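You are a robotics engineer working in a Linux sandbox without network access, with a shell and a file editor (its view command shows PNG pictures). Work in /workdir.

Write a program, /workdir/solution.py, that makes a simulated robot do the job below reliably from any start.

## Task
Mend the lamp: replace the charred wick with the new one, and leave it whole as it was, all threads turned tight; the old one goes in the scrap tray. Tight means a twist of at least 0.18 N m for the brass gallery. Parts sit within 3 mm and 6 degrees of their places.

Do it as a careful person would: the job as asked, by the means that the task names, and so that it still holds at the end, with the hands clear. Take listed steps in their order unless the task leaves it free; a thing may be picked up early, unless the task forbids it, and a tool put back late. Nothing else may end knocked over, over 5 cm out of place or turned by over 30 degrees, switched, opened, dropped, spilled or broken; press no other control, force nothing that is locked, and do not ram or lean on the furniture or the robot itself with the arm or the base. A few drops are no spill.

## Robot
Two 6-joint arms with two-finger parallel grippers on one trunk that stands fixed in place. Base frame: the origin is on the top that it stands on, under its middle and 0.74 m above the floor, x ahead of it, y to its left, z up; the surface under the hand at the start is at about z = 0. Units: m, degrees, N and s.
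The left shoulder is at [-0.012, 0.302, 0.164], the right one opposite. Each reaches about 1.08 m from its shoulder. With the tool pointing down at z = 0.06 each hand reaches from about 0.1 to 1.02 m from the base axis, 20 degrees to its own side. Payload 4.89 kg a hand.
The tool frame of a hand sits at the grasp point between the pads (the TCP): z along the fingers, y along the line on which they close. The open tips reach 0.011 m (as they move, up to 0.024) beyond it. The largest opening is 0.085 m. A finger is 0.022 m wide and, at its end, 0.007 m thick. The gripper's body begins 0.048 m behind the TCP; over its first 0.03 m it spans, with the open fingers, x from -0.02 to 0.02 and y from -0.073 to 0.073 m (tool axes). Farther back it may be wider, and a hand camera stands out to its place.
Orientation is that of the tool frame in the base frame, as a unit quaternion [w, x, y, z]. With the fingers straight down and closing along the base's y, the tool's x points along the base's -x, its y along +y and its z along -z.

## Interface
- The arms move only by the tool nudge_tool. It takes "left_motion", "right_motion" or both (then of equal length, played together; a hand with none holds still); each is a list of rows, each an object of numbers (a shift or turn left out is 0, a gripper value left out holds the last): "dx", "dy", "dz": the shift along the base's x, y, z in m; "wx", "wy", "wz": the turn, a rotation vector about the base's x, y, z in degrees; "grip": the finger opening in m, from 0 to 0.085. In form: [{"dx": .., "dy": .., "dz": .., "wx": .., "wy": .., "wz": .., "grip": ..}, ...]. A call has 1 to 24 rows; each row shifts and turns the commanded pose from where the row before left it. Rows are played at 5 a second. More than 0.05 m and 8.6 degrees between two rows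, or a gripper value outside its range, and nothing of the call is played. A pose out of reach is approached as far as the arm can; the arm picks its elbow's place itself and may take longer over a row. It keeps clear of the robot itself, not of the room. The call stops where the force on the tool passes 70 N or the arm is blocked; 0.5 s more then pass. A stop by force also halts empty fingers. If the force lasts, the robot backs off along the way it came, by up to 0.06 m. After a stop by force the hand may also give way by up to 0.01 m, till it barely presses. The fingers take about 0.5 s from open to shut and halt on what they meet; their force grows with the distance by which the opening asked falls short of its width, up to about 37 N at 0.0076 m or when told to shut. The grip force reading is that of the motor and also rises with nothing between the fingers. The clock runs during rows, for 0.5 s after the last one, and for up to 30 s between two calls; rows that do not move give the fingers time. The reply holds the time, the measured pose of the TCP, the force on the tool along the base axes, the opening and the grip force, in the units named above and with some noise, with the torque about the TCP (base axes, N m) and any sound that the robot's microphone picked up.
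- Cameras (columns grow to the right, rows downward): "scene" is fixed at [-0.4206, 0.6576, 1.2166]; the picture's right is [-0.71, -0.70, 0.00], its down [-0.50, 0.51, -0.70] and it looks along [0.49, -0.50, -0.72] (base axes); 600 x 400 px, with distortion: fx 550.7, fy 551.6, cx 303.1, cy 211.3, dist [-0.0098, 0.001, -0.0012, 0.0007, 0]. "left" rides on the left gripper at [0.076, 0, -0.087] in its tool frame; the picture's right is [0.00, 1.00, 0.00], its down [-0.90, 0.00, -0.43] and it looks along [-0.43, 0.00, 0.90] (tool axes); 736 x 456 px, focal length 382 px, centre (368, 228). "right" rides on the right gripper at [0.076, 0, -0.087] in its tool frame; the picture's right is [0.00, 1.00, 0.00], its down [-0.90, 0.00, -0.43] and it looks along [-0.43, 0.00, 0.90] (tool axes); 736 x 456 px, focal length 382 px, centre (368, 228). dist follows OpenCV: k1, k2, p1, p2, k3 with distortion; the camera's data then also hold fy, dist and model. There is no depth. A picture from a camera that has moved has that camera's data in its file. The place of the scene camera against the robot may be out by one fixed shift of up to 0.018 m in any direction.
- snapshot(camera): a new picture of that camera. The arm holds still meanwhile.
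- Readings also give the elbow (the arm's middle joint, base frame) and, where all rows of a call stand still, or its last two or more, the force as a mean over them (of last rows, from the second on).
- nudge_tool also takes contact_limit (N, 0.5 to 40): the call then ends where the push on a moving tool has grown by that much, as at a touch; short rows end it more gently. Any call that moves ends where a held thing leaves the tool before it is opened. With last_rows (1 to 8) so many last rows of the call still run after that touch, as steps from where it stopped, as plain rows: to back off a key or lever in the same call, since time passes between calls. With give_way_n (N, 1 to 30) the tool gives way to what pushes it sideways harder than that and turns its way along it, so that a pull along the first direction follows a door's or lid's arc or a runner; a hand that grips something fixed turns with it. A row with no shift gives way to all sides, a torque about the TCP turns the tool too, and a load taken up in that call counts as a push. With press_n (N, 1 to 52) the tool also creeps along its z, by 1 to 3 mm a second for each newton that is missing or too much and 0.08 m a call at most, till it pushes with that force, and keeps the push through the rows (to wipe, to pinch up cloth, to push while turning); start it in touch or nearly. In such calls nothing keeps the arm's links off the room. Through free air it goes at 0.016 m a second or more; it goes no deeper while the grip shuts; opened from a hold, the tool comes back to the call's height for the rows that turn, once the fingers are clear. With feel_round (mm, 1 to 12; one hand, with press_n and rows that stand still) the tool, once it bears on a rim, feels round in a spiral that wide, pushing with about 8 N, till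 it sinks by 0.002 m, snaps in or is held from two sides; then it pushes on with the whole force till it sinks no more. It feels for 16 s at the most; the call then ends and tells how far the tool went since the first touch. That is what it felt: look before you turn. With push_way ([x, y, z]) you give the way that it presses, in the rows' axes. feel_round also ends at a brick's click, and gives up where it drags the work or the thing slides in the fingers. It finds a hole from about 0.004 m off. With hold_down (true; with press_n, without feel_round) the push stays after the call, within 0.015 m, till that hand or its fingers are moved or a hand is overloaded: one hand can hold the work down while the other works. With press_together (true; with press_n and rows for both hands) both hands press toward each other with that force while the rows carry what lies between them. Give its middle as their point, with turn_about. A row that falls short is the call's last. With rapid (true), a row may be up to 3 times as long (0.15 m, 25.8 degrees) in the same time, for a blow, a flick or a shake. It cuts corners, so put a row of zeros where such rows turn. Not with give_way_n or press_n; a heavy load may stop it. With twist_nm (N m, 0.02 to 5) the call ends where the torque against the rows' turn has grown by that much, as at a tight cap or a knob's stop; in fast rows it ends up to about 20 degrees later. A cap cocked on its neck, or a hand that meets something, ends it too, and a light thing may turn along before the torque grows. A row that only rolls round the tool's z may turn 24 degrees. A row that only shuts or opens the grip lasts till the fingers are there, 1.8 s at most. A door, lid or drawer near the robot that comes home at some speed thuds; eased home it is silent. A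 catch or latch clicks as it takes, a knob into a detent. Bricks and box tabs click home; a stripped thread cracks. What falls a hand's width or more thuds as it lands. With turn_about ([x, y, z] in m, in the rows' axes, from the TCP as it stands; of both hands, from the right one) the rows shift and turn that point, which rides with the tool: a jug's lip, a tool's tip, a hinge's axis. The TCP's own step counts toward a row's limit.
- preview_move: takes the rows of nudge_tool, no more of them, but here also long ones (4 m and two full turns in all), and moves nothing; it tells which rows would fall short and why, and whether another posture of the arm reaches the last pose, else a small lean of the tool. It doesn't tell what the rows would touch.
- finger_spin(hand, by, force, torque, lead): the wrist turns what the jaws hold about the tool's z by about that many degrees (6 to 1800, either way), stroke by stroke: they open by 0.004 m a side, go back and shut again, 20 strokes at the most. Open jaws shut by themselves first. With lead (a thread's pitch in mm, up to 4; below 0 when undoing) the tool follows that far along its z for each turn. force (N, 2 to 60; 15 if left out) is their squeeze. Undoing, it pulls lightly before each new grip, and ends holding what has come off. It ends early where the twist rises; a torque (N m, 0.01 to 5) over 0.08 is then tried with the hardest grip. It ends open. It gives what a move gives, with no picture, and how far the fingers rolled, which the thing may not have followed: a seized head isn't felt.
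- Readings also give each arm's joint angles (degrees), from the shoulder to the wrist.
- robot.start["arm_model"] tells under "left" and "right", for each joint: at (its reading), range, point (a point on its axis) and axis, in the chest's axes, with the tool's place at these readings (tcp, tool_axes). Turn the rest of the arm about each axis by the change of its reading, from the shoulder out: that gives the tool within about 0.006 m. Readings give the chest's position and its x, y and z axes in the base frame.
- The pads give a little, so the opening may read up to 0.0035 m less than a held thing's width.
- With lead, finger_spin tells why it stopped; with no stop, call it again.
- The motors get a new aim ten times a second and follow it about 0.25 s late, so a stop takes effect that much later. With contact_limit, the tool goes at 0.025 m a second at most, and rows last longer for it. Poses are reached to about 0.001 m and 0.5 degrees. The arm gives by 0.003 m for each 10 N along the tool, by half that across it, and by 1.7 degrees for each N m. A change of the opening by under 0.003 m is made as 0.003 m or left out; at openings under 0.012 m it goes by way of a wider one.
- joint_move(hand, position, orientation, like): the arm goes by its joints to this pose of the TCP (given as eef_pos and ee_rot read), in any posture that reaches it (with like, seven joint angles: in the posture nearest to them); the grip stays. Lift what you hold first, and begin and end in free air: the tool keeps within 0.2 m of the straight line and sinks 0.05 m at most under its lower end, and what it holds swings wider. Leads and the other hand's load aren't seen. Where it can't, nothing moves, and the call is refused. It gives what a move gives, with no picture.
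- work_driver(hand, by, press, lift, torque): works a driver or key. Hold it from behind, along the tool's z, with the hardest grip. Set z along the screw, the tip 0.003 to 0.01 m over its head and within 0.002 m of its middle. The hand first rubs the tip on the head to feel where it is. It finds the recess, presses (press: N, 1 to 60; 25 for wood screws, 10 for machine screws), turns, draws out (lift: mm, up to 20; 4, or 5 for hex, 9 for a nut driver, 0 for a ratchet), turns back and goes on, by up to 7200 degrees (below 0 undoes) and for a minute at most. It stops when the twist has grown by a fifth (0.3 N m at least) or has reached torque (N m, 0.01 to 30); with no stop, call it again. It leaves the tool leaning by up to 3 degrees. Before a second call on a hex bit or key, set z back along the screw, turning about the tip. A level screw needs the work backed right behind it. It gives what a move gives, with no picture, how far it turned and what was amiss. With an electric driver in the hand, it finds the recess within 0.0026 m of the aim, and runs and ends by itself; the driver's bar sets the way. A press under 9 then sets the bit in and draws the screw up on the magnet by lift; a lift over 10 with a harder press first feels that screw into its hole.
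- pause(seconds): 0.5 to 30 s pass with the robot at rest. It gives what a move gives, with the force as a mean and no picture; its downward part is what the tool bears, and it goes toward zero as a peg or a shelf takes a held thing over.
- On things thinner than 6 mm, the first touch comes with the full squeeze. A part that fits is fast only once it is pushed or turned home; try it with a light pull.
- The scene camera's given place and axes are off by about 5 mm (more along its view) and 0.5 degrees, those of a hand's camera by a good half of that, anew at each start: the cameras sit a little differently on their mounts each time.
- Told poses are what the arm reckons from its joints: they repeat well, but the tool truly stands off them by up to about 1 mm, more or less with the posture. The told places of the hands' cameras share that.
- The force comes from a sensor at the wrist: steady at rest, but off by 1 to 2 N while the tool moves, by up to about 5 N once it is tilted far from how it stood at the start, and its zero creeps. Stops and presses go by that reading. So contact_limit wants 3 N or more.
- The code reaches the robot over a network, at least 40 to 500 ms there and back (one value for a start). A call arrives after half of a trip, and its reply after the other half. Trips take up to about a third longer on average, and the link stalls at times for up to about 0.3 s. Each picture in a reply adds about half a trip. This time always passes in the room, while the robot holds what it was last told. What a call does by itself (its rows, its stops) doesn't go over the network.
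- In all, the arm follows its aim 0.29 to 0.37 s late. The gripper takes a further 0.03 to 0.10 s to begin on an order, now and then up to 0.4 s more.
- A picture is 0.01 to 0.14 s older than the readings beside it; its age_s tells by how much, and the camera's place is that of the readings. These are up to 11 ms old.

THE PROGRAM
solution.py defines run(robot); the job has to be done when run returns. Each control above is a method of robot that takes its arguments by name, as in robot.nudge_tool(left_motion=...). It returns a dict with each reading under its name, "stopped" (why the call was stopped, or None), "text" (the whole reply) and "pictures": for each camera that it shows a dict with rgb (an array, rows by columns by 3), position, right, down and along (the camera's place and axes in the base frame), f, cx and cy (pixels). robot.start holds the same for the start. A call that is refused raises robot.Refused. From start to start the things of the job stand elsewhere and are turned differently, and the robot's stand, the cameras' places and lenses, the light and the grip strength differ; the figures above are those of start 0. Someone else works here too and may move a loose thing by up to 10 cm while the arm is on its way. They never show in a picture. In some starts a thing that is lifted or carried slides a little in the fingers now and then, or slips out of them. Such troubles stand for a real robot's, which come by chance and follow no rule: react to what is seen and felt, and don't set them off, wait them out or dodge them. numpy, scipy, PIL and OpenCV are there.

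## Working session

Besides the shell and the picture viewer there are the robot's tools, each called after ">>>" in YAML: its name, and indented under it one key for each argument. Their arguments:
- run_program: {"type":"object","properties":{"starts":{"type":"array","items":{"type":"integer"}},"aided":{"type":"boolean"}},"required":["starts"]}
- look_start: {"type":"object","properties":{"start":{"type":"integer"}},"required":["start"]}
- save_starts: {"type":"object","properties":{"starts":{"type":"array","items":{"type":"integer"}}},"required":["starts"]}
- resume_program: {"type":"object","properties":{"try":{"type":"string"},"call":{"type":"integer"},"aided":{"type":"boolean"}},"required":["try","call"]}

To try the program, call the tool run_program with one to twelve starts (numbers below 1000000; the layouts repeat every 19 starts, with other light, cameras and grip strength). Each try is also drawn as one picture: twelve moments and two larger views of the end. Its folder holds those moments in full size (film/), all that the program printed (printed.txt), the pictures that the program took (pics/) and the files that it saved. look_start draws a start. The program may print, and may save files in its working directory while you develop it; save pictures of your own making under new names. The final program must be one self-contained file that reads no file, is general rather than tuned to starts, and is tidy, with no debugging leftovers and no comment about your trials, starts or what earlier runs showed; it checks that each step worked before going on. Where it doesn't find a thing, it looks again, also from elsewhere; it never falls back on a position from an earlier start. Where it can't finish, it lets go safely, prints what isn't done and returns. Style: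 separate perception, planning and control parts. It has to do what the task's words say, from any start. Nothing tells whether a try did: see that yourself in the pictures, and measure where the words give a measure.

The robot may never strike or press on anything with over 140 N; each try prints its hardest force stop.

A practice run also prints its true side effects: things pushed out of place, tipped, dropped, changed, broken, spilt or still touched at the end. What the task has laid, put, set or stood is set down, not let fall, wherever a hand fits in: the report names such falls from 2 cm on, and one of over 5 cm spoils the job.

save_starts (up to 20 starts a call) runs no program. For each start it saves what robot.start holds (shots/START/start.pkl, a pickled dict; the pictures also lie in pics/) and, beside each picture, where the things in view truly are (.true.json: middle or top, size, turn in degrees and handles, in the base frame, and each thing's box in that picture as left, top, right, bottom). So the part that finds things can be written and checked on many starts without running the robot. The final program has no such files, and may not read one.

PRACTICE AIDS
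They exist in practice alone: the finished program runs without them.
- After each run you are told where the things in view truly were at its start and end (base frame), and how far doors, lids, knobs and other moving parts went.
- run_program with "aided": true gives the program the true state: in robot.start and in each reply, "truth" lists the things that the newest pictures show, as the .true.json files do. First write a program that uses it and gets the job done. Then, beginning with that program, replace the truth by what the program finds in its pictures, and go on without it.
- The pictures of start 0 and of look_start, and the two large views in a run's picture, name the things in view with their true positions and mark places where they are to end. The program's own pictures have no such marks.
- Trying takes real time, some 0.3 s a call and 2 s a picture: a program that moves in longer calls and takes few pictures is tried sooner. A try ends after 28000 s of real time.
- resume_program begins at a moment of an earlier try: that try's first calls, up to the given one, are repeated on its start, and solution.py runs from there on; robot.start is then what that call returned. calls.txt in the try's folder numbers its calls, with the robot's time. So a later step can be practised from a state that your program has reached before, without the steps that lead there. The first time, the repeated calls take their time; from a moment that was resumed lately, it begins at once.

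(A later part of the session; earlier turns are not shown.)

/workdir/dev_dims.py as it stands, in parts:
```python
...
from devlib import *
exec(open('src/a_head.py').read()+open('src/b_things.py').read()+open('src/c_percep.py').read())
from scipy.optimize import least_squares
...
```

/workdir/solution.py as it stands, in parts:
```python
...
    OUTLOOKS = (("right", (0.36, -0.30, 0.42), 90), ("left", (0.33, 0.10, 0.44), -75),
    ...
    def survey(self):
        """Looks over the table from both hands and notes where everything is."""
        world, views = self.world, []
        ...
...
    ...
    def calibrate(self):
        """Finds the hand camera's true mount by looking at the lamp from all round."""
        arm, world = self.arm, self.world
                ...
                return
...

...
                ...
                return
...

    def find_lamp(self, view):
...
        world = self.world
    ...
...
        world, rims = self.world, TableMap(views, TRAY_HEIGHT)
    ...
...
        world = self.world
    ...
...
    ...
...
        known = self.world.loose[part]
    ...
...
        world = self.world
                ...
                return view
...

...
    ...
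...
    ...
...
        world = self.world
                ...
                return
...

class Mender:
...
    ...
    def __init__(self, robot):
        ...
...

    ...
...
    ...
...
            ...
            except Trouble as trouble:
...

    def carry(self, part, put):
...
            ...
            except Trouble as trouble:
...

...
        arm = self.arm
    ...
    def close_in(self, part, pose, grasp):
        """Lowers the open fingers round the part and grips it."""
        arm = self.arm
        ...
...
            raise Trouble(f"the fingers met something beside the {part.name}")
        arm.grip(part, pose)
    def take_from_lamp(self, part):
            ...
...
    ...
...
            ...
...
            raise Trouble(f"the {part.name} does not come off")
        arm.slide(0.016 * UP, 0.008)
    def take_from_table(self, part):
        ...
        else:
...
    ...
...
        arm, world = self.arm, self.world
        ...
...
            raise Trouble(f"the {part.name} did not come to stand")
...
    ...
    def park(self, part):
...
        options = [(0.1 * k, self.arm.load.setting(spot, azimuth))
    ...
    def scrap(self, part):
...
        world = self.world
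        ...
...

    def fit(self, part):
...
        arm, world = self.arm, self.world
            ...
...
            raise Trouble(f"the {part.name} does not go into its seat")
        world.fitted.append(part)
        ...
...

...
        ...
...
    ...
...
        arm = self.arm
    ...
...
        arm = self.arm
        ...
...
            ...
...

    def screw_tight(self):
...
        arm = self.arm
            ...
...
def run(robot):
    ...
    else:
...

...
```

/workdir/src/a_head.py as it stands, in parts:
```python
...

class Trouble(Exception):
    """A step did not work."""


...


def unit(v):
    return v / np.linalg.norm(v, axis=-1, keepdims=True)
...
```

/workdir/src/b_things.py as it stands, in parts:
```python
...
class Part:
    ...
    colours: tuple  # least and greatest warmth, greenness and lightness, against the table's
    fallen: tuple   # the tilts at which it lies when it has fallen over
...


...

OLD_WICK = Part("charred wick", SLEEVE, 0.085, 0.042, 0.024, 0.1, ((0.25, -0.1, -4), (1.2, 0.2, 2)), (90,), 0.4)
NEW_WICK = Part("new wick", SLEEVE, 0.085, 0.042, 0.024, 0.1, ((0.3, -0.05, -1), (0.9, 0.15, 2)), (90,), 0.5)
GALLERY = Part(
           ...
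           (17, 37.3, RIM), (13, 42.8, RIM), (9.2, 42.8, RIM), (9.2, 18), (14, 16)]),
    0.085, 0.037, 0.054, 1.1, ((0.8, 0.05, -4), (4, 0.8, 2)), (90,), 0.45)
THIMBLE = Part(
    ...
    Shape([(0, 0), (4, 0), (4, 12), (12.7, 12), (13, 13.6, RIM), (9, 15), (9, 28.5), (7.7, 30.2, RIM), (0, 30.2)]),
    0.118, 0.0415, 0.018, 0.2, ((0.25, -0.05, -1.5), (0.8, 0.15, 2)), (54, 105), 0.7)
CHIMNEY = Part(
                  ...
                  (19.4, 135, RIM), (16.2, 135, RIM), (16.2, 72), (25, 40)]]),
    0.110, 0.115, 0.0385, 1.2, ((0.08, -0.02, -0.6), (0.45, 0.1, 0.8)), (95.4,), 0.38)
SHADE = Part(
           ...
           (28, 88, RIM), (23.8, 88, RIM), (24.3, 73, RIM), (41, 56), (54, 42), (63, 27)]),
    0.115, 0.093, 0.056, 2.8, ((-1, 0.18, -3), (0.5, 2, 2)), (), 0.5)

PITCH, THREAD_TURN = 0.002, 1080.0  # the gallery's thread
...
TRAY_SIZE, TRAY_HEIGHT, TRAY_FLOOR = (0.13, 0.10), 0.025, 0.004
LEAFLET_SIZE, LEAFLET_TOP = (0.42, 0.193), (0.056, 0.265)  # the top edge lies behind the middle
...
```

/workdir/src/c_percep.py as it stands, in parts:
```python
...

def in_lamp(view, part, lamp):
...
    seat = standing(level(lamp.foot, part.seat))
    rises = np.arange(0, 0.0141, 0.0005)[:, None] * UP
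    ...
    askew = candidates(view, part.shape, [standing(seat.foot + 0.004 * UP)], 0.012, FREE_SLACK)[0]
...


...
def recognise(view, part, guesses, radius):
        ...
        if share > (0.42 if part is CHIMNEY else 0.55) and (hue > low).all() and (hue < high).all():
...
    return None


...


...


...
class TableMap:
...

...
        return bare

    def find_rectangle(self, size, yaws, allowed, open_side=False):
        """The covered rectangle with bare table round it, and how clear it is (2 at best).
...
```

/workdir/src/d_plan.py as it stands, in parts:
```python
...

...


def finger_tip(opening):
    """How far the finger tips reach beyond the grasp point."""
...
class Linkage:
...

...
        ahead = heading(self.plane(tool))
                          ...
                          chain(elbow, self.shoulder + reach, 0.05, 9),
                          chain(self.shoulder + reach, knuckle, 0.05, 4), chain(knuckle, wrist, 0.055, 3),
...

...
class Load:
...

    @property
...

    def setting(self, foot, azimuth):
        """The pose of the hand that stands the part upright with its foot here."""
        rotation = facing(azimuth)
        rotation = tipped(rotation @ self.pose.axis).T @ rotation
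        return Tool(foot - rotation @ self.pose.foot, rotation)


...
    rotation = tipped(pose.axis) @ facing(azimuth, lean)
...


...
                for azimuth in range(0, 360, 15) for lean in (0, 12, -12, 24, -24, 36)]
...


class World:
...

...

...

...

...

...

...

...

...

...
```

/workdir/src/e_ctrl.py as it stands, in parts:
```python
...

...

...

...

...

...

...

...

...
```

```bash
cd /workdir; cp -r src src_bak_019; python - <<'E'
import re
def sub(path, old, new):
    s=open(path).read(); assert s.count(old)==1,(path,old[:60],s.count(old)); open(path,'w').write(s.replace(old,new))

# ---- things
sub('src/b_things.py','''PITCH, THREAD_TURN = 0.002, 1080.0  # the gallery's thread
''','''PITCH, THREAD_TURN = 0.002, 1080.0  # the gallery's thread
THREAD_RISE = PITCH * THREAD_TURN / 360
''')

# ---- perception
sub('src/c_percep.py','''def in_lamp(view, part, lamp):
    """The pose of the topmost part in or on its seat, and the share of edges borne out."""
''','''def in_lamp(view, part, lamp):
    """The pose of the lamp's topmost part, in its seat or askew on it; None if it is not there."""
''')
sub('src/c_percep.py','''    return askew if askew[1] > centred[1] + 0.15 else centred
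''','''    pose, share = askew if askew[1] > centred[1] + 0.15 else centred
    return pose if share > part.plain else None
''')
sub('src/b_things.py','''    fallen: tuple   # the tilts at which it lies when it has fallen over
''','''    fallen: tuple   # the tilts at which it lies when it has fallen over
    plain: float    # the share of its edges that show when it is on the lamp
''')
s=open('src/b_things.py').read()
s=s.replace('(1.2, 0.2, 2)), (90,))','(1.2, 0.2, 2)), (90,), 0.4)').replace('(0.9, 0.15, 2)), (90,))','(0.9, 0.15, 2)), (90,), 0.5)').replace('(4, 0.8, 2)), (90,))','(4, 0.8, 2)), (90,), 0.45)').replace('(54, 105))','(54, 105), 0.7)').replace('(95.4,))','(95.4,), 0.38)').replace('(0.5, 2, 2)), ())','(0.5, 2, 2)), (), 0.5)')
open('src/b_things.py','w').write(s)
sub('src/c_percep.py','''            return pose, share
    return None
''','''            return (pose if upright or part is not NEW_WICK else band_at_foot(view, pose)), share
    return None


def band_at_foot(view, pose):
    """The pose of a lying wick, turned round if need be so that its brass band is at its foot."""
    sides = [pose.at(height) + SLEEVE.radius * UP for height in (0.0036, SLEEVE.height - 0.0036)]
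    foot, top = view.colours[view.index(view.project(np.array(sides)))][:, 0]
    return pose if foot > top else Pose(pose.at(SLEEVE.height), -pose.axis)


def discover(view, part, tilts, near, floor_under):
    """Every (pose, share) of the part at these tilts: wherever its colour shows, and widely round near."""
    areas = [(place, 0.03) for place in sightings(view, part)] + ([] if near is None else [(near, 0.15)])
    fits = [recognise(view, part, [part.shape.resting(floor_under(place), tilt, yaw)
                                   for yaw in (range(0, 360, 15) if tilt else [0])], radius)
            for place, radius in areas for tilt in tilts]
    return [fit for fit in fits if fit]
''')
sub('src/c_percep.py','''    def find_rectangle(self''','''    def still_bare(self, view, place, radius):
        """Whether a new picture shows nothing on the table round the place; notes it if it does."""
        disc = np.linalg.norm(self.points - place, axis=2) < radius
        covered = cv2.erode(view.open, np.ones((15, 15), np.uint8)) & ~view.bare
        bare = covered[view.index(view.project(self.points[disc]))].sum() * self.CELL ** 2 < 0.0004
        if not bare:
            self.cells[disc] = -1
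        return bare

    def find_rectangle(self''')

# ---- planning
sub('src/d_plan.py','''def finger_tip(opening):''','''def sphere_gaps(points, spheres):
    """For each point its distance from the nearest of the spheres."""
    return (np.linalg.norm(points[:, None] - spheres[:, :3], axis=2) - spheres[:, 3]).min(axis=1, initial=np.inf)


def finger_tip(opening):''')
sub('src/d_plan.py','''    def spheres(self, tool):
        """Spheres that cover the arm from the shoulder to the wrist."""''','''    def spheres(self, tool, opening):
        """Spheres that cover the arm from the shoulder to the finger tips."""''')
sub('src/d_plan.py','''chain(knuckle, wrist, 0.055, 3)])''','''chain(knuckle, wrist, 0.055, 3),
                          hand_spheres(tool, opening)])''')
s=open('src/d_plan.py').read()
a=s.index('def grasp_of('); b=s.index('class World:')
s=s[:a]+'''def grasp_of(part, pose, azimuth, lean=0.0, sunk=0.008):
    """The pose of the hand that takes the part; a leaning hand reaches across its axis by sunk."""
    rotation = tipped(pose.axis) @ facing(azimuth, lean)
    fingers, tip = rotation[:, 2], finger_tip(part.width)
    across = fingers - (fingers @ pose.axis) * pose.axis
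    tips = pose.at(part.hold - tip + 0.009 * np.linalg.norm(across)) + sunk * across
    return Tool(tips - tip * fingers, rotation)


def grasps(part, pose):
    """The ways of taking a loose part, as (cost, tool); from a fallen one the hand can stand it up."""
    tilt, yaw = tilt_of(pose.axis), bearing(pose.axis)
    if tilt < 30:
        return [(abs(lean) / 12, grasp_of(part, pose, azimuth, lean))
                for azimuth in range(0, 360, 15) for lean in (0, 12, -12, 24, -24, 36)]
    options = [(max(lean, tilt - lean) / 20 - 200 * sunk, grasp_of(part, pose, yaw + 90 + 90 * side, side * lean, sunk))
               for side in (1, -1) for lean in range(25, 76, 10) for sunk in (0.008, 0.006, 0.004, 0.002)]
    return [(cost, tool) for cost, tool in options if tilt_of(-tool.rotation[:, 2]) < 60
            and tool.backed(-finger_tip(part.width)).position[2] - 0.011 * abs(tool.rotation[2, 0]) > 0.002]


'''+s[b:]
open('src/d_plan.py','w').write(s)
sub('src/d_plan.py','''    def gaps(self, spheres, apart_from=()):
        """For each sphere its distance from the nearest thing."""
        points = spheres[:, :3]
        robot = np.vstack([self.MAST, self.other_arm])
        gaps = [(np.linalg.norm(points[:, None] - robot[:, :3], axis=2) - robot[:, 3]).min(axis=1)]
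''','''    def forget(self, part):
        self.loose.pop(part, None)
        self.fitted = [other for other in self.fitted if other is not part]

    def is_seated(self, part, pose):
        return np.linalg.norm(pose.foot - level(self.lamp.foot, part.seat)) < 0.0027 and tilt_of(pose.axis) < 5

    def in_tray(self, point):
        return self.tray is not None and (np.abs(self.tray.local(point)[:2]) < np.divide(TRAY_SIZE, 2)).all()

    def floor_under(self, point):
        return level(point, TRAY_FLOOR if self.in_tray(point) else 0.0)

    def bodies(self, apart_from):
        """For each tall thing but this part, points that span it."""
        bodies = [part.shape.hull(pose) for part, pose in self.loose.items() if part is not apart_from]
        if self.leaflet is not None:
            cut = [(-LEAFLET_SIZE[1] / 2, 0.0), (LEAFLET_SIZE[1] / 2, 0.0), LEAFLET_TOP]
            bodies.append(np.array([self.leaflet.point(end * LEAFLET_SIZE[0], across) + height * UP
                                    for end in (-0.5, 0.5) for across, height in cut]))
        return bodies + [self.lamp_shape.hull(self.lamp)]

    def gaps(self, spheres, apart_from=()):
        """For each sphere its distance from the nearest thing."""
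        points = spheres[:, :3]
        gaps = [sphere_gaps(points, self.MAST), sphere_gaps(points, self.other_arm)]
''')
sub('src/d_plan.py','''np.vstack([body for tool in tools for body in (hand_spheres(tool, opening), self.linkage.spheres(tool))])''','''np.vstack([self.linkage.spheres(tool, opening) for tool in tools])''')
sub('src/d_plan.py','''    def free_spots(self, part):''','''    def over_lamp(self, height, roll):
        return self.linkage.posed(level(self.lamp.foot, height), roll)

    def free_rolls(self, height, opening):
        """The ends of the widest range through which the hand can roll over the lamp."""
        runs = [[]]
        for roll in range(-150, 151, 15):
            if self.clearance([self.over_lamp(height, roll)], opening, apart_from=(FONT,)) > 0.005:
                runs[-1].append(roll)
            else:
                runs.append([])
        widest = max(runs, key=len)
        if len(widest) < 7:
            raise Blocked("there is no room for the hand to turn over the lamp")
        return widest[0], widest[-1]

    def free_spots(self, part):''')
sub('src/a_head.py','''def unit(v):''','''class Trouble(Exception):
    """A step did not work."""


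class Blocked(Trouble):
    """There is no way for the hand to do what is wanted."""


def unit(v):''')

# ---- control
sub('src/e_ctrl.py','''class Trouble(Exception):
    """A step did not work."""


''','')
s=open('src/e_ctrl.py').read()
s=s.replace('self.robot.nudge_tool(**self._motion(rows[first:first + 24]), **options)','self._call("nudge_tool", **self._motion(rows[first:first + 24]), **options)')
s=s.replace('self.robot.preview_move(**self._motion(self._rows(sample)))','self._call("preview_move", **self._motion(self._rows(sample)))')
s=s.replace('self.robot.nudge_tool(**{f"{self.side}_motion"','self._call("nudge_tool", **{f"{self.side}_motion"')
s=s.replace('self.robot.snapshot(camera=self.side)','self._call("snapshot", camera=self.side)')
s=s.replace('''    def _motion(self, rows):''','''    @property
    def roll(self):
        return self.linkage.roll(self.tool)

    @property
    def torque(self):
        """The twist on the hand about the upright, anticlockwise from above."""
        return float(self.reading("ft_torque")[2])

    def _call(self, control, **arguments):
        try:
            return getattr(self.robot, control)(**arguments)
        except self.robot.Refused as refusal:
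            raise Trouble(f"the robot refused a call ({refusal})") from refusal

    def _motion(self, rows):''')
a=s.index('    def follow(self'); b=s.index('    def move(self')
s=s[:a]+'''    def follow(self, tools):
        """Moves through free air along these poses, and makes good what it misses the last one by."""
        for _ in range(3):
            stopped = self.play(self._rows(tools) + [self.STILL])
            miss = difference(self.aim, self.tool)
            if stopped or np.linalg.norm(miss[:3]) > 0.03:
                break
            if np.linalg.norm(miss[:3]) < 0.0018 and np.linalg.norm(miss[3:]) < 1.5:
                self.aim = Tool(self.aim.position + 0.2 * miss[:3], turn(0.2 * miss[3:]) @ self.aim.rotation)
                return
            self.aim = self.tool
            tools = straight(self.aim, tools[-1], 0.01)
        self.aim = self.tool
        raise Trouble(f"the {self.side} hand did not get where it was sent")

'''+s[b:]
a=s.index('    def twist(self'); b=s.index('    def open_to(self')
s=s[:a]+'''    def twist(self, degrees, step, **options):
        """Rolls the hand about its fingers, anticlockwise from above; returns how far, and if it was stopped."""
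        count, before = int(np.ceil(abs(degrees) / step)) or 1, self.roll
        rows = [np.r_[0, 0, 0, -self.aim.rotation[:, 2] * degrees / count]] * count
        met = self.play([self.STILL] * (3 if "press_n" in options else 0) + rows, **options)
        self.aim = Tool(level(self.aim.position, self.tool.position[2]), self.aim.rotation)
        return abs(self.roll - before), met

'''+s[b:]
s+='''

class Mover:
    """Brings the working hand about without touching anything, and keeps the other arm out of its way."""
    RESTS = (Tool(np.array([0.42, 0.50, 0.50]), facing(90)), Tool(np.array([0.35, 0.14, 0.62]), facing(150)))

    def __init__(self, arm, other, world):
        self.arm, self.other, self.world = arm, other, world
        self.rest = None

    def travel(self, goal):
        arm = self.arm
        way = difference(arm.aim, goal)
        if np.linalg.norm(way[:2]) < 0.02 and np.linalg.norm(way[3:]) < 20:
            return arm.move(goal)
        route, room = self.world.route(arm.aim, goal, arm.opening, arm.load, 0.03 if arm.load else 0.045)
        if room < 0:
            raise Blocked("there is no clear way for the hand")
        return arm.follow(route)

    def rest_other(self, rest):
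        if rest is not self.rest:
            self.other.follow(self.other.linkage.sweep(self.other.aim, rest, 0.045))
            self.rest = rest
        self.world.other_arm = self.other.linkage.spheres(rest, Arm.WIDE)

    def _can_rest(self, rest):
        """Whether the other arm can get there past the working one."""
        own, linkage = self.arm.linkage.spheres(self.arm.aim, self.arm.opening), self.other.linkage
        swept = np.vstack([linkage.spheres(tool, Arm.WIDE) for tool in linkage.sweep(self.other.aim, rest, 0.045)])
        return rest is self.rest or (sphere_gaps(own[:, :3], swept) - own[:, 3]).min() > 0.02

    def choose(self, options, opening, apart_from=()):
        """The best of the (cost, tool) options that the arm can reach; the other arm makes room for it."""
        arm, world, ranks = self.arm, self.world, []
        for order, rest in enumerate(self.RESTS):
            if self._can_rest(rest):
                world.other_arm = self.other.linkage.spheres(rest, Arm.WIDE)
                ranks += [(cost + 0.5 * order, tool, rest)
                          for cost, tool in world.ranked(options, opening, arm.load, apart_from)]
        for _, tool, rest in sorted(ranks, key=lambda rank: rank[0])[:40]:
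            world.other_arm = self.other.linkage.spheres(rest, Arm.WIDE)
            route, room = world.route(arm.aim, tool.backed(0.15), opening, arm.load, 0.045)
            if room > 0 and arm.can_follow(route + [tool.backed(0.05), tool]):
                self.rest_other(rest)
                return tool
        self.rest_other(self.rest)
        raise Blocked("the hand cannot get there")

    def go_to_best(self, options, apart_from=()):
        self.travel(self.choose(options, self.arm.opening, apart_from))

    def go_over(self, place, height, apart_from=()):
        """Brings the hand upright over the place, or as near to that as there is room for."""
        self.go_to_best([(abs(roll - 60) / 120 + 20 * rise, self.arm.linkage.posed(level(place, height + rise), roll))
                         for roll in range(-120, 121, 30) for rise in (0.0, 0.08)], apart_from)

    def withdraw(self):
        """Takes the hand up and away from the things."""
        self.travel(self.arm.linkage.posed(np.array([0.33, -0.22, 0.42]), 60.0))
'''
open('src/e_ctrl.py','w').write(s)
E
cat > src/f_job.py <<'E'


# ---------------------------------------------------------------------------
# The job
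# ---------------------------------------------------------------------------

class Scout:
    """Finds things with the hands' cameras and keeps the world up to date."""
    OUTLOOKS = (("right", (0.36, -0.30, 0.42), 90), ("left", (0.33, 0.10, 0.44), -75),
                ("left", (0.22, 0.10, 0.44), 30), ("left", (0.42, 0.50, 0.50), 90),
                ("right", (0.33, -0.20, 0.42), -90), ("right", (0.22, 0.02, 0.42), -90))
    QUARTERS = ((0.2, -0.05), (0.1, 0.15), (0.3, 0.2), (0.48, 0.0), (0.45, -0.3), (0.25, -0.3), (0.35, -0.55))

    def __init__(self, mover):
        self.mover, self.arm, self.world = mover, mover.arm, mover.world

    def survey(self):
        """Looks over the table from both hands and notes where everything is."""
        world, views = self.world, []
        for side, position, azimuth in self.OUTLOOKS:
            arm = self.arm if side == "right" else self.mover.other
            arm.follow(arm.linkage.sweep(arm.aim, Tool(np.array(position), facing(azimuth)), 0.045))
            views.append(arm.look())
        self.mover.rest_other(Mover.RESTS[0])
        world.table = TableMap(views)
        x = world.table.points[..., 0]
        leaflet, clear = world.table.find_rectangle(LEAFLET_SIZE, range(-135, -44, 2), (x > 0.2) & (x < 0.55), True)
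        world.leaflet = leaflet if clear > 1.0 else None
        if not any(self.find_lamp(view) for view in views):
            self.search("lamp", self.find_lamp)
        if not self.find_tray(*views):
            self.search("scrap tray", self.find_tray)
        if not self.find_loose(NEW_WICK, views):
            self.search(NEW_WICK.name, lambda view: self.find_loose(NEW_WICK, [view]))

    def calibrate(self):
        """Finds the hand camera's true mount by looking at the lamp from all round."""
        arm, world = self.arm, self.world
        for _ in range(3):
            self.look_at_lamp(0.36)
            views = []
            for k, roll in enumerate(np.linspace(*world.free_rolls(0.29, Arm.WIDE)[::-1], 7)):
                arm.follow(arm.linkage.sweep(arm.aim, world.over_lamp(0.36 if k % 2 else 0.29, roll), 0.04))
                views.append(arm.look())
            mount, lamp, share = calibrate(views, world.lamp_shape, world.lamp)
            if share > 0.5:
                arm.mount, world.lamp = mount, lamp
                return
        raise Trouble("the hand's camera could not be checked against the lamp")

    def search(self, name, find, near=None):
        """Looks from all round the place, and then over the whole table, till find takes a view."""
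        places = [] if near is None else [(near, 0.2, azimuth) for azimuth in (0, 120, 240)]
        places += [(place, 0.32, azimuth) for azimuth in (-90, 90) for place in self.QUARTERS]
        for place, height, azimuth in places:
            options = [(abs(swing) / 45 + 15 * rise + 25 * back,
                        Tool(level(place, height + rise) + back * heading(azimuth + swing), facing(azimuth + swing)))
                       for swing in (0, -45, 45) for rise in (0.0, 0.06, 0.12) for back in (0.0, 0.08, 0.16)]
            try:
                self.mover.go_to_best(options)
            except Blocked:
                continue
            if find(self.arm.look()):
                return
        raise Trouble(f"the {name} is not to be found")

    def find_lamp(self, view):
        """Notes the lamp's place if the view shows it."""
        world = self.world
        areas = [] if world.lamp is None else [(world.lamp.foot, 0.01), (world.lamp.foot, 0.15)]
        areas += [(place, 0.07) for place in sightings(view, SHADE) if SHADE in world.fitted]
        for place, radius in areas:
            pose, share = candidates(view, world.lamp_shape, [standing(level(place))], radius, STANDING_SLACK, 2)[0]
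            if share > 0.42:
                world.lamp = pose
                return True
        return False

    def find_tray(self, *views):
        """Notes the tray's place if the views show it."""
        world, rims = self.world, TableMap(views, TRAY_HEIGHT)
        taken = [world.lamp.foot, np.zeros(3), self.arm.linkage.shoulder, self.mover.other.linkage.shoulder]
        taken += [world.loose[SHADE].foot] if SHADE in world.loose else []
        allowed = np.all([np.linalg.norm(rims.points - level(place), axis=2) > 0.1 for place in taken], axis=0)
        tray, clear = rims.find_rectangle(TRAY_SIZE, range(0, 180, 4), allowed)
        if clear > 1.3:
            world.tray = tray
        return clear > 1.3

    def find_loose(self, part, views, near=None):
        """Notes the part's pose if the views show it standing or lying on the table."""
        world = self.world
        views = [view.behind(world.bodies(part)) for view in views]
        for tilts in ((0,), part.fallen):
            fits = [(share, pose) for view in views for pose, share in discover(view, part, tilts, near, world.floor_under)
                    if world.gaps(np.r_[pose.at(part.shape.height / 2), 0][None], (part,))[0] > 0.005]
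            if fits:
                world.loose[part] = max(fits, key=lambda fit: fit[0])[1]
                return True
        return False

    def locate(self, part):
        """Looks for a part that is not where it was: back on the lamp, below the hand, or anywhere."""
        world, near = self.world, self.arm.tool.position
        by_lamp = np.linalg.norm((near - world.lamp.foot)[:2]) < 0.05

        def find(view):
            if by_lamp and in_lamp(view, part, world.lamp):
                world.fitted.append(part)
                return True
            return self.find_loose(part, [view], near)

        world.forget(part)
        self.arm.open_to(Arm.WIDE)
        if not find(self.arm.look()):
            self.search(part.name, find, near)

    def is_in_place(self, part):
        """Whether a new picture shows the loose part about where it is thought to be; notes its exact pose."""
        known = self.world.loose[part]
        fit = recognise(self.arm.look(), part, [known], 0.012)
        if fit:
            self.world.loose[part] = fit[0]
        return bool(fit) and np.linalg.norm(fit[0].foot - known.foot) < 0.008

    def look_at_lamp(self, height):
        """Goes over the lamp and notes its exact place, following it if it has been moved."""
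        world = self.world
        for _ in range(4):
            before = world.lamp
            self.mover.go_over(before.foot, height, (FONT,))
            view = self.arm.look()
            if not self.find_lamp(view):
                self.search("lamp", self.find_lamp, before.foot)
            elif np.linalg.norm(world.lamp.foot - before.foot) < 0.008:
                return view
        raise Trouble("the lamp's place is not certain")

    def look_past_shade(self, height):
        """Goes over the lamp with the shade, which hides it from there, after a look from beside."""
        arm, world, before = self.arm, self.world, self.world.lamp
        places = [(level(before.foot, height) + 0.2 * heading(azimuth + side) + 0.06 * heading(azimuth), azimuth)
                  for azimuth in range(0, 360, 30) for side in (-90, 90)]
        self.mover.go_to_best([(np.linalg.norm(place - arm.aim.position), Tool(place, facing(azimuth)))
                               for place, azimuth in places])
        if not self.find_lamp(arm.look()):
            self.search("lamp", self.find_lamp, before.foot)
        if np.linalg.norm(world.lamp.foot - before.foot) < 0.003:
            world.lamp = before
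        self.mover.go_over(world.lamp.foot, height, (FONT,))
        arm.look()

    def look_at_top(self):
        """The pose of the lamp's topmost part, or None if it is gone."""
        world, part = self.world, self.world.fitted[-1]
        self.arm.open_to(Arm.WIDE)
        view = self.look_at_lamp(max(part.seat + part.hold + 0.06, world.lamp_shape.height + 0.04))
        return in_lamp(view, part, world.lamp)

    def look_at_tray(self):
        """Goes over the tray and notes its exact place, following it if it has been moved."""
        world = self.world
        for _ in range(4):
            before = world.tray
            self.mover.go_over(before.middle, 0.27)
            if not self.find_tray(self.arm.look()):
                self.search("scrap tray", self.find_tray, before.middle)
            elif np.linalg.norm(world.tray.middle - before.middle) < 0.02:
                return
        raise Trouble("the scrap tray's place is not certain")


class Mender:
    """Does the job with the right hand; the left one only helps to look."""
    ATTEMPTS = 8
    ASKEW = 6.0              # a part that leans more in the fingers is taken anew before it is fitted
    TIGHT, FIRM = 0.22, 0.28  # twists on the gallery in N m: enough, and aimed for

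    def __init__(self, robot):
        self.arm = Arm(robot, "right")
        self.world = World(self.arm.linkage)
        self.mover = Mover(self.arm, Arm(robot, "left"), self.world)
        self.scout = Scout(self.mover)
        self.steps = [(f"take off the {part.name}", part, self.park) for part in (SHADE, CHIMNEY, THIMBLE, GALLERY)]
        self.steps += [("put the charred wick in the scrap tray", OLD_WICK, self.scrap)]
        self.steps += [(f"fit the {part.name}", part, self.fit) for part in (NEW_WICK, GALLERY, THIMBLE, CHIMNEY, SHADE)]

    def mend(self):
        self.scout.survey()
        self.scout.calibrate()
        while self.steps:
            self.carry(*self.steps[0][1:])
            del self.steps[0]
        self.review()
        self.mover.withdraw()

    def review(self):
        """Makes sure that the charred wick is still in the tray."""
        self.scout.look_at_tray()
        if not self.scout.is_in_place(OLD_WICK):
            self.scout.locate(OLD_WICK)
        if not self.world.in_tray(self.world.loose[OLD_WICK].at(SLEEVE.height / 2)):
            self.carry(OLD_WICK, self.scrap)

    def give_up(self, reason):
        """Sets down what is held, takes the hand away and tells what is left."""
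        print(f"Stopped: {reason}.")
        for step in (self.back_off, self.set_aside, self.mover.withdraw):
            try:
                step()
            except Trouble as trouble:
                print(f"While clearing up: {trouble}.")
        print("Not done: " + ("; ".join(step[0] for step in self.steps) or "the last look over the work") + ".")

    def carry(self, part, put):
        """Takes the part from wherever it is and puts it where it belongs, trying again after trouble."""
        for attempt in range(self.ATTEMPTS):
            try:
                if attempt:
                    self.back_off()
                if self.arm.load is None:
                    self.take(part)
                put(part)
                return
            except Trouble as trouble:
                print(f"Setback: {trouble}.")
        raise Trouble(f"there were too many setbacks with the {part.name}")

    def back_off(self):
        """Draws the hand back from where a step failed; only a load that is free comes along."""
        arm = self.arm
        if arm.load is None or arm.load.part in self.world.fitted:
            arm.let_go()
        arm.slide(-0.06 * arm.tool.rotation[:, 2], 0.005, 8.0)

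    def set_aside(self):
        if self.arm.load:
            self.park(self.arm.load.part)

    # Taking

    def take(self, part):
        if part not in self.world.fitted and part not in self.world.loose:
            self.scout.locate(part)
        if part in self.world.fitted:
            self.take_from_lamp(part)
        else:
            self.take_from_table(part)

    def close_in(self, part, pose, grasp):
        """Lowers the open fingers round the part and grips it."""
        arm = self.arm
        arm.open_to(part.width + 0.02)
        arm.move(grasp.backed(0.05))
        met = arm.slide(0.05 * grasp.rotation[:, 2], 0.005, 5.0)
        if met and np.linalg.norm(arm.tool.position - grasp.position) > 0.003:
            raise Trouble(f"the fingers met something beside the {part.name}")
        arm.grip(part, pose)

    def take_from_lamp(self, part):
        arm, world = self.arm, self.world
        pose = self.scout.look_at_top()
        if pose is None:
            world.forget(part)
            raise Trouble(f"the {part.name} does not show on the lamp")
        if world.is_seated(part, pose):
            pose = standing(level(world.lamp.foot, part.seat))
        if part is GALLERY and pose.foot[2] < GALLERY.seat + THREAD_RISE + 0.003:
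            self.unscrew(pose.foot[2] - GALLERY.seat)
        else:
            self.close_in(part, pose, grasp_of(part, pose, bearing(arm.aim.rotation[:, 0])))
        self.lift_out(part)

    def lift_out(self, part):
        """Draws the load up till it is clear of the lamp; leaves it there if it sticks."""
        arm, world, start = self.arm, self.world, self.arm.tool
        world.forget(part)
        if arm.slide((world.lamp_shape.height + 0.004 - arm.carried.foot[2]) * UP, 0.005, part.weight + 3.5):
            world.fitted.append(part)
            arm.slide(min(start.position[2] - arm.tool.position[2], -0.001) * UP, 0.002, 12.0)
            raise Trouble(f"the {part.name} does not come off")
        arm.slide(0.016 * UP, 0.008)

    def take_from_table(self, part):
        arm, world = self.arm, self.world
        for _ in range(4):
            pose = world.loose[part]
            grasp = self.mover.choose(grasps(part, pose), part.width + 0.02, (part,))
            arm.open_to(part.width + 0.02)
            self.mover.travel(grasp.backed(0.15))
            if self.scout.is_in_place(part):
                arm.move(grasp.following(pose, world.loose[part]).backed(0.06))
                if self.scout.is_in_place(part):
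                    break
                arm.move(grasp.backed(0.15))
            self.scout.locate(part)
        else:
            raise Trouble(f"the {part.name}'s place is not certain")
        grasp = grasp.following(pose, world.loose[part])
        self.close_in(part, world.loose[part], grasp)
        world.forget(part)
        arm.slide(-0.03 * grasp.rotation[:, 2], 0.005)
        arm.move(grasp.backed(0.12))

    # Putting

    def set_down(self, part, setting):
        """Lowers the load from above this pose of the hand till it stands, and lets go."""
        arm, world = self.arm, self.world
        foot = setting.to_base(arm.load.pose).foot
        self.mover.travel(setting.shifted(0.1 * UP))
        view = arm.look()
        if not world.in_tray(foot) and not world.table.still_bare(view, foot, part.shape.radius + 0.02):
            raise Trouble(f"the place meant for the {part.name} is taken")
        arm.move(arm.load.setting(foot + 0.02 * UP, bearing(setting.rotation[:, 0])))
        if not arm.slide(-0.028 * UP, 0.002, 3.0) or abs(arm.carried.foot[2] - foot[2]) > 0.008:
            raise Trouble(f"the {part.name} did not come to stand")
        world.loose[part] = standing(level(arm.carried.foot, foot[2]))
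        arm.let_go()
        arm.slide(-0.06 * arm.tool.rotation[:, 2], 0.01)
        if not self.scout.is_in_place(part):
            self.scout.locate(part)

    def park(self, part):
        """Stands the load on a free spot of the table."""
        options = [(0.1 * k, self.arm.load.setting(spot, azimuth))
                   for k, spot in enumerate(self.world.free_spots(part)[:80:20]) for azimuth in range(0, 360, 15)]
        self.set_down(part, self.mover.choose(options, part.width + 0.02))

    def scrap(self, part):
        """Stands the load in the tray."""
        world = self.world
        self.scout.look_at_tray()
        options = [(30 * np.hypot(along, across),
                    self.arm.load.setting(world.floor_under(world.tray.point(along, across)), azimuth))
                   for along in (0, -0.03, 0.03) for across in (0, -0.016, 0.016) for azimuth in range(0, 360, 45)]
        self.set_down(part, self.mover.choose(options, part.width + 0.014))
        if not world.in_tray(world.loose[part].at(part.shape.height / 2)):
            raise Trouble(f"the {part.name} is not in the tray")

    def fit(self, part):
        """Puts the load into its seat in the lamp, and looks whether it sits right."""
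        arm, world = self.arm, self.world
        if arm.load.lean > self.ASKEW:
            self.park(part)
            self.take(part)
        if not any(self.insert(part, 0.0005 * np.sqrt(k) * heading(137.5 * k)) for k in range(8)):
            self.park(part)
            self.scout.look_at_lamp(world.lamp_shape.height + 0.06)
            raise Trouble(f"the {part.name} does not go into its seat")
        world.fitted.append(part)
        if part is GALLERY:
            self.screw_tight()
        arm.let_go()
        arm.slide(0.06 * UP, 0.01)
        pose = self.scout.look_at_top()
        if pose is None or not world.is_seated(part, pose):
            raise Trouble(f"the {part.name} does not sit right")

    def insert(self, part, offset):
        """Lowers the load onto the lamp, off its axis by offset; draws it up again unless it goes right in."""
        arm, world, top = self.arm, self.world, self.world.lamp_shape.height
        look = self.scout.look_past_shade if part is SHADE else self.scout.look_at_lamp
        look(top + 0.02 + arm.load.pose.foot[2])
        if arm.load.lean > self.ASKEW:
            raise Trouble(f"the {part.name} sits askew in the fingers")
        seat = part.seat + (THREAD_RISE if part is GALLERY else 0.0)
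        arm.move(arm.load.setting(level(world.lamp.foot + offset, top + 0.008), bearing(arm.aim.rotation[:, 0])))
        met = arm.slide((seat - 0.005 - arm.carried.foot[2]) * UP, 0.003, 3.5)
        if met and arm.carried.foot[2] < seat + 0.003:
            return True
        self.lift_out(part)
        return False

    # The gallery's thread

    def grip_gallery(self, undone, roll):
        """Takes a new grip on the gallery, which is turned out of its thread by undone."""
        arm = self.arm
        pose = standing(level(self.world.lamp.foot, GALLERY.seat + THREAD_RISE * np.clip(undone / THREAD_TURN, 0, 1)))
        grasp, holding = self.world.over_lamp(pose.foot[2] + GALLERY.hold, roll), arm.load is not None
        if holding:
            arm.let_go()
        arm.twist(roll - arm.linkage.roll(arm.aim), 18.0)
        if holding:
            arm.move(grasp)
            arm.grip(GALLERY, pose)
        else:
            self.close_in(GALLERY, pose, grasp)

    def firm_push(self):
        """A push that keeps the lamp from turning along, and that the grip can bear."""
        return float(np.clip(0.5 * self.arm.reading("grip_force"), 8.0, 20.0))

    def unscrew(self, rise):
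        """Turns the gallery, which stands this high over its seat, out of its thread and keeps hold of it."""
        arm = self.arm
        low, high = self.world.free_rolls(GALLERY.seat + GALLERY.hold, GALLERY.width + 0.02)
        undone = max(rise - 0.001, 0.0) / THREAD_RISE * THREAD_TURN
        self.grip_gallery(undone, low)
        undone += arm.twist(40, 3.0, press_n=self.firm_push())[0]
        if abs(arm.torque) > self.TIGHT:
            raise Trouble("the gallery does not come loose")
        for _ in range(16):
            undone += arm.twist(high - arm.roll, 18.0, press_n=5.0)[0]
            if undone > THREAD_TURN + 60:
                return
            self.grip_gallery(undone, low)
        raise Trouble("the gallery does not turn")

    def screw_tight(self):
        """Spins the gallery down its thread, then turns it on in small steps till it is tight."""
        arm = self.arm
        low, high = self.world.free_rolls(GALLERY.seat + GALLERY.hold, GALLERY.width + 0.02)
        undone, met, twists = THREAD_TURN, False, [0.0]
        while undone > 80 and not met:
            self.grip_gallery(undone, high)
            far, met = arm.twist(-min(high - low, undone - 70), 14.5, press_n=8.0, twist_nm=0.15)
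            undone -= max(far, 5.0)
        self.grip_gallery(undone, high)
        while twists[-1] < self.FIRM and min(twists[-4:]) < self.TIGHT:
            if undone < -400:
                raise Trouble("the gallery does not come tight")
            if arm.roll < low + 4:
                self.grip_gallery(undone, high)
            arm.twist(-4, 4.0, press_n=self.firm_push())
            undone -= 4
            twists.append(arm.torque)


def run(robot):
    mender = Mender(robot)
    try:
        mender.mend()
    except Trouble as trouble:
        mender.give_up(trouble)
    else:
        print("The lamp is mended, and the charred wick is in the scrap tray.")
E
python - <<'E'
def sub(path, old, new):
    s=open(path).read(); assert s.count(old)==1,(path,old[:60],s.count(old)); open(path,'w').write(s.replace(old,new))
sub('/workdir/src/d_plan.py','''    def setting(self, foot, azimuth):''','''    @property
    def lean(self):
        """The angle between the part's axis and the fingers."""
        return tilt_of(-self.pose.axis)

    def setting(self, foot, azimuth):''')
s=open('/workdir/src/z_debug.py').read()
a=s.index("for _n in ('survey'"); b=s.index("_ti=Trouble")
s=s[:a]+'''for _n in ('take','park','scrap','fit','back_off','review','give_up','unscrew','screw_tight'): _trace(Mender,_n)
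for _n in ('survey','calibrate','locate','search'): _trace(Scout,_n)
_last={}
def _cand(*a,**k):
    r=_cand0(*a,**k); _last['q']=[round(float(f[1]),2) for f in r]; return r
_cand0=candidates; candidates=_cand
_trace(Scout,'find_lamp',lambda s,r,*a:print('  lamp',r,s.world.lamp and s.world.lamp.foot*1000,_last.get('q')))
_trace(Scout,'find_tray',lambda s,r,*a:print('  tray',r,s.world.tray))
_trace(Scout,'find_loose',lambda s,r,p,*a:print('  found',p.name,r,r and (s.world.loose[p].foot*1000,s.world.loose[p].axis)))
_trace(Scout,'is_in_place',lambda s,r,p:print('  inplace',p.name,r,s.world.loose[p].foot*1000,s.world.loose[p].axis,_last.get('q')))
_trace(Mover,'choose',lambda s,r,*a:print('  chose',r.position*1000,'roll %.0f lean %.0f'%(s.arm.linkage.roll(r),tilt_of(-r.rotation[:,2])),'rest',s.rest.position))
_trace(Mender,'insert',lambda s,r,p,o:print('  INSERT',p.name,r,'%.1f'%((s.arm.carried.foot[2]-p.seat)*1000)) or r or _spy[-1].troubles.append('stuck '+p.name))
_if=in_fingers
def in_fingers(*a):
    r=_if(*a); print('  held',r[0].foot*1000,np.degrees(r[0].axis[:2]),'q %.2f'%r[1]); return r
_il=in_lamp
def in_lamp(v,p,l):
    r=_il(v,p,l); print('  top',p.name,r and ((r.foot-level(l.foot,p.seat))*1000,'%.1f'%tilt_of(r.axis))); return r
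_cal=calibrate
def calibrate(*a):
    r=_cal(*a); print('  calib %.2f'%r[2]); return r
'''+s[b:]
s=s.replace("print(' '*1500)","print(' '*2200)")
open('/workdir/src/z_debug.py','w').write(s)
E
./mk.sh; python -m pyflakes solution.py 2>&1 | head
```

```text
python3.13: No module named pyflakes
```

>>> run_program:
  starts: [70]
  aided: true

```text
start 70: the program ran to its end; ended at 577 s after 315 calls; force stops 0; side effects: none; picture: runs/020_start70/film.png
truly, at the start (base frame, m): new wick middle [0.277, 0.13, 0.018], turned 179.0 degrees; glass chimney middle [0.15, -0.05, 0.178], turned -90.0 degrees; green shade middle [0.15, -0.05, 0.159], turned -90.0 degrees; brass gallery middle [0.15, -0.05, 0.107], turned -90.0 degrees; scrap tray top [0.302, -0.237, 0.004], turned -78.0 degrees; leaflet middle [0.435, 0.148, 0.133], turned -93.0 degrees; scrap tray middle [0.302, -0.237, 0.013], turned -78.0 degrees
truly, at the end (base frame, m): new wick middle [0.149, -0.05, 0.103], turned -96.0 degrees; glass chimney middle [0.149, -0.051, 0.178], turned -90.0 degrees; green shade middle [0.15, -0.051, 0.159], turned -90.0 degrees; charred wick middle [0.304, -0.24, 0.022], turned 155.0 degrees; scrap tray top [0.302, -0.237, 0.004], turned -78.0 degrees; scrap tray middle [0.302, -0.237, 0.013], turned -78.0 degrees; oil lamp font middle [0.149, -0.051, 0.065], turned -91.0 degrees
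.54 -240.76    3.89] [0. 0. 1.] [0.82, 0.32]
   #315 t=577 n=9 d=[ 25.    20.   149.9    2.89] -> [ 330.  -219.7  420.3] F [-0.3, -0.5, 0.7] Tz 0.0 op 0.0851 0.0  
The lamp is mended, and the charred wick is in the scrap tray.
mount [-0.1   1.87  3.45 -0.15 -0.14 -0.13] cpu 26
                                                                                                                                                                                                                                                                                                                                                                                                                                                                                                                                                                                                                                                                                                                                                                                                                                                                                                                                                                                                                                                                                                                                                                                                                                                                                                                                                                                                                                                                                                                                                                                                                                                                                                                                                                                                                                                                                                                                                                                                                                                                                                                                                                                                          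                                                                              
EVENTS 0 TROUBLES []
```

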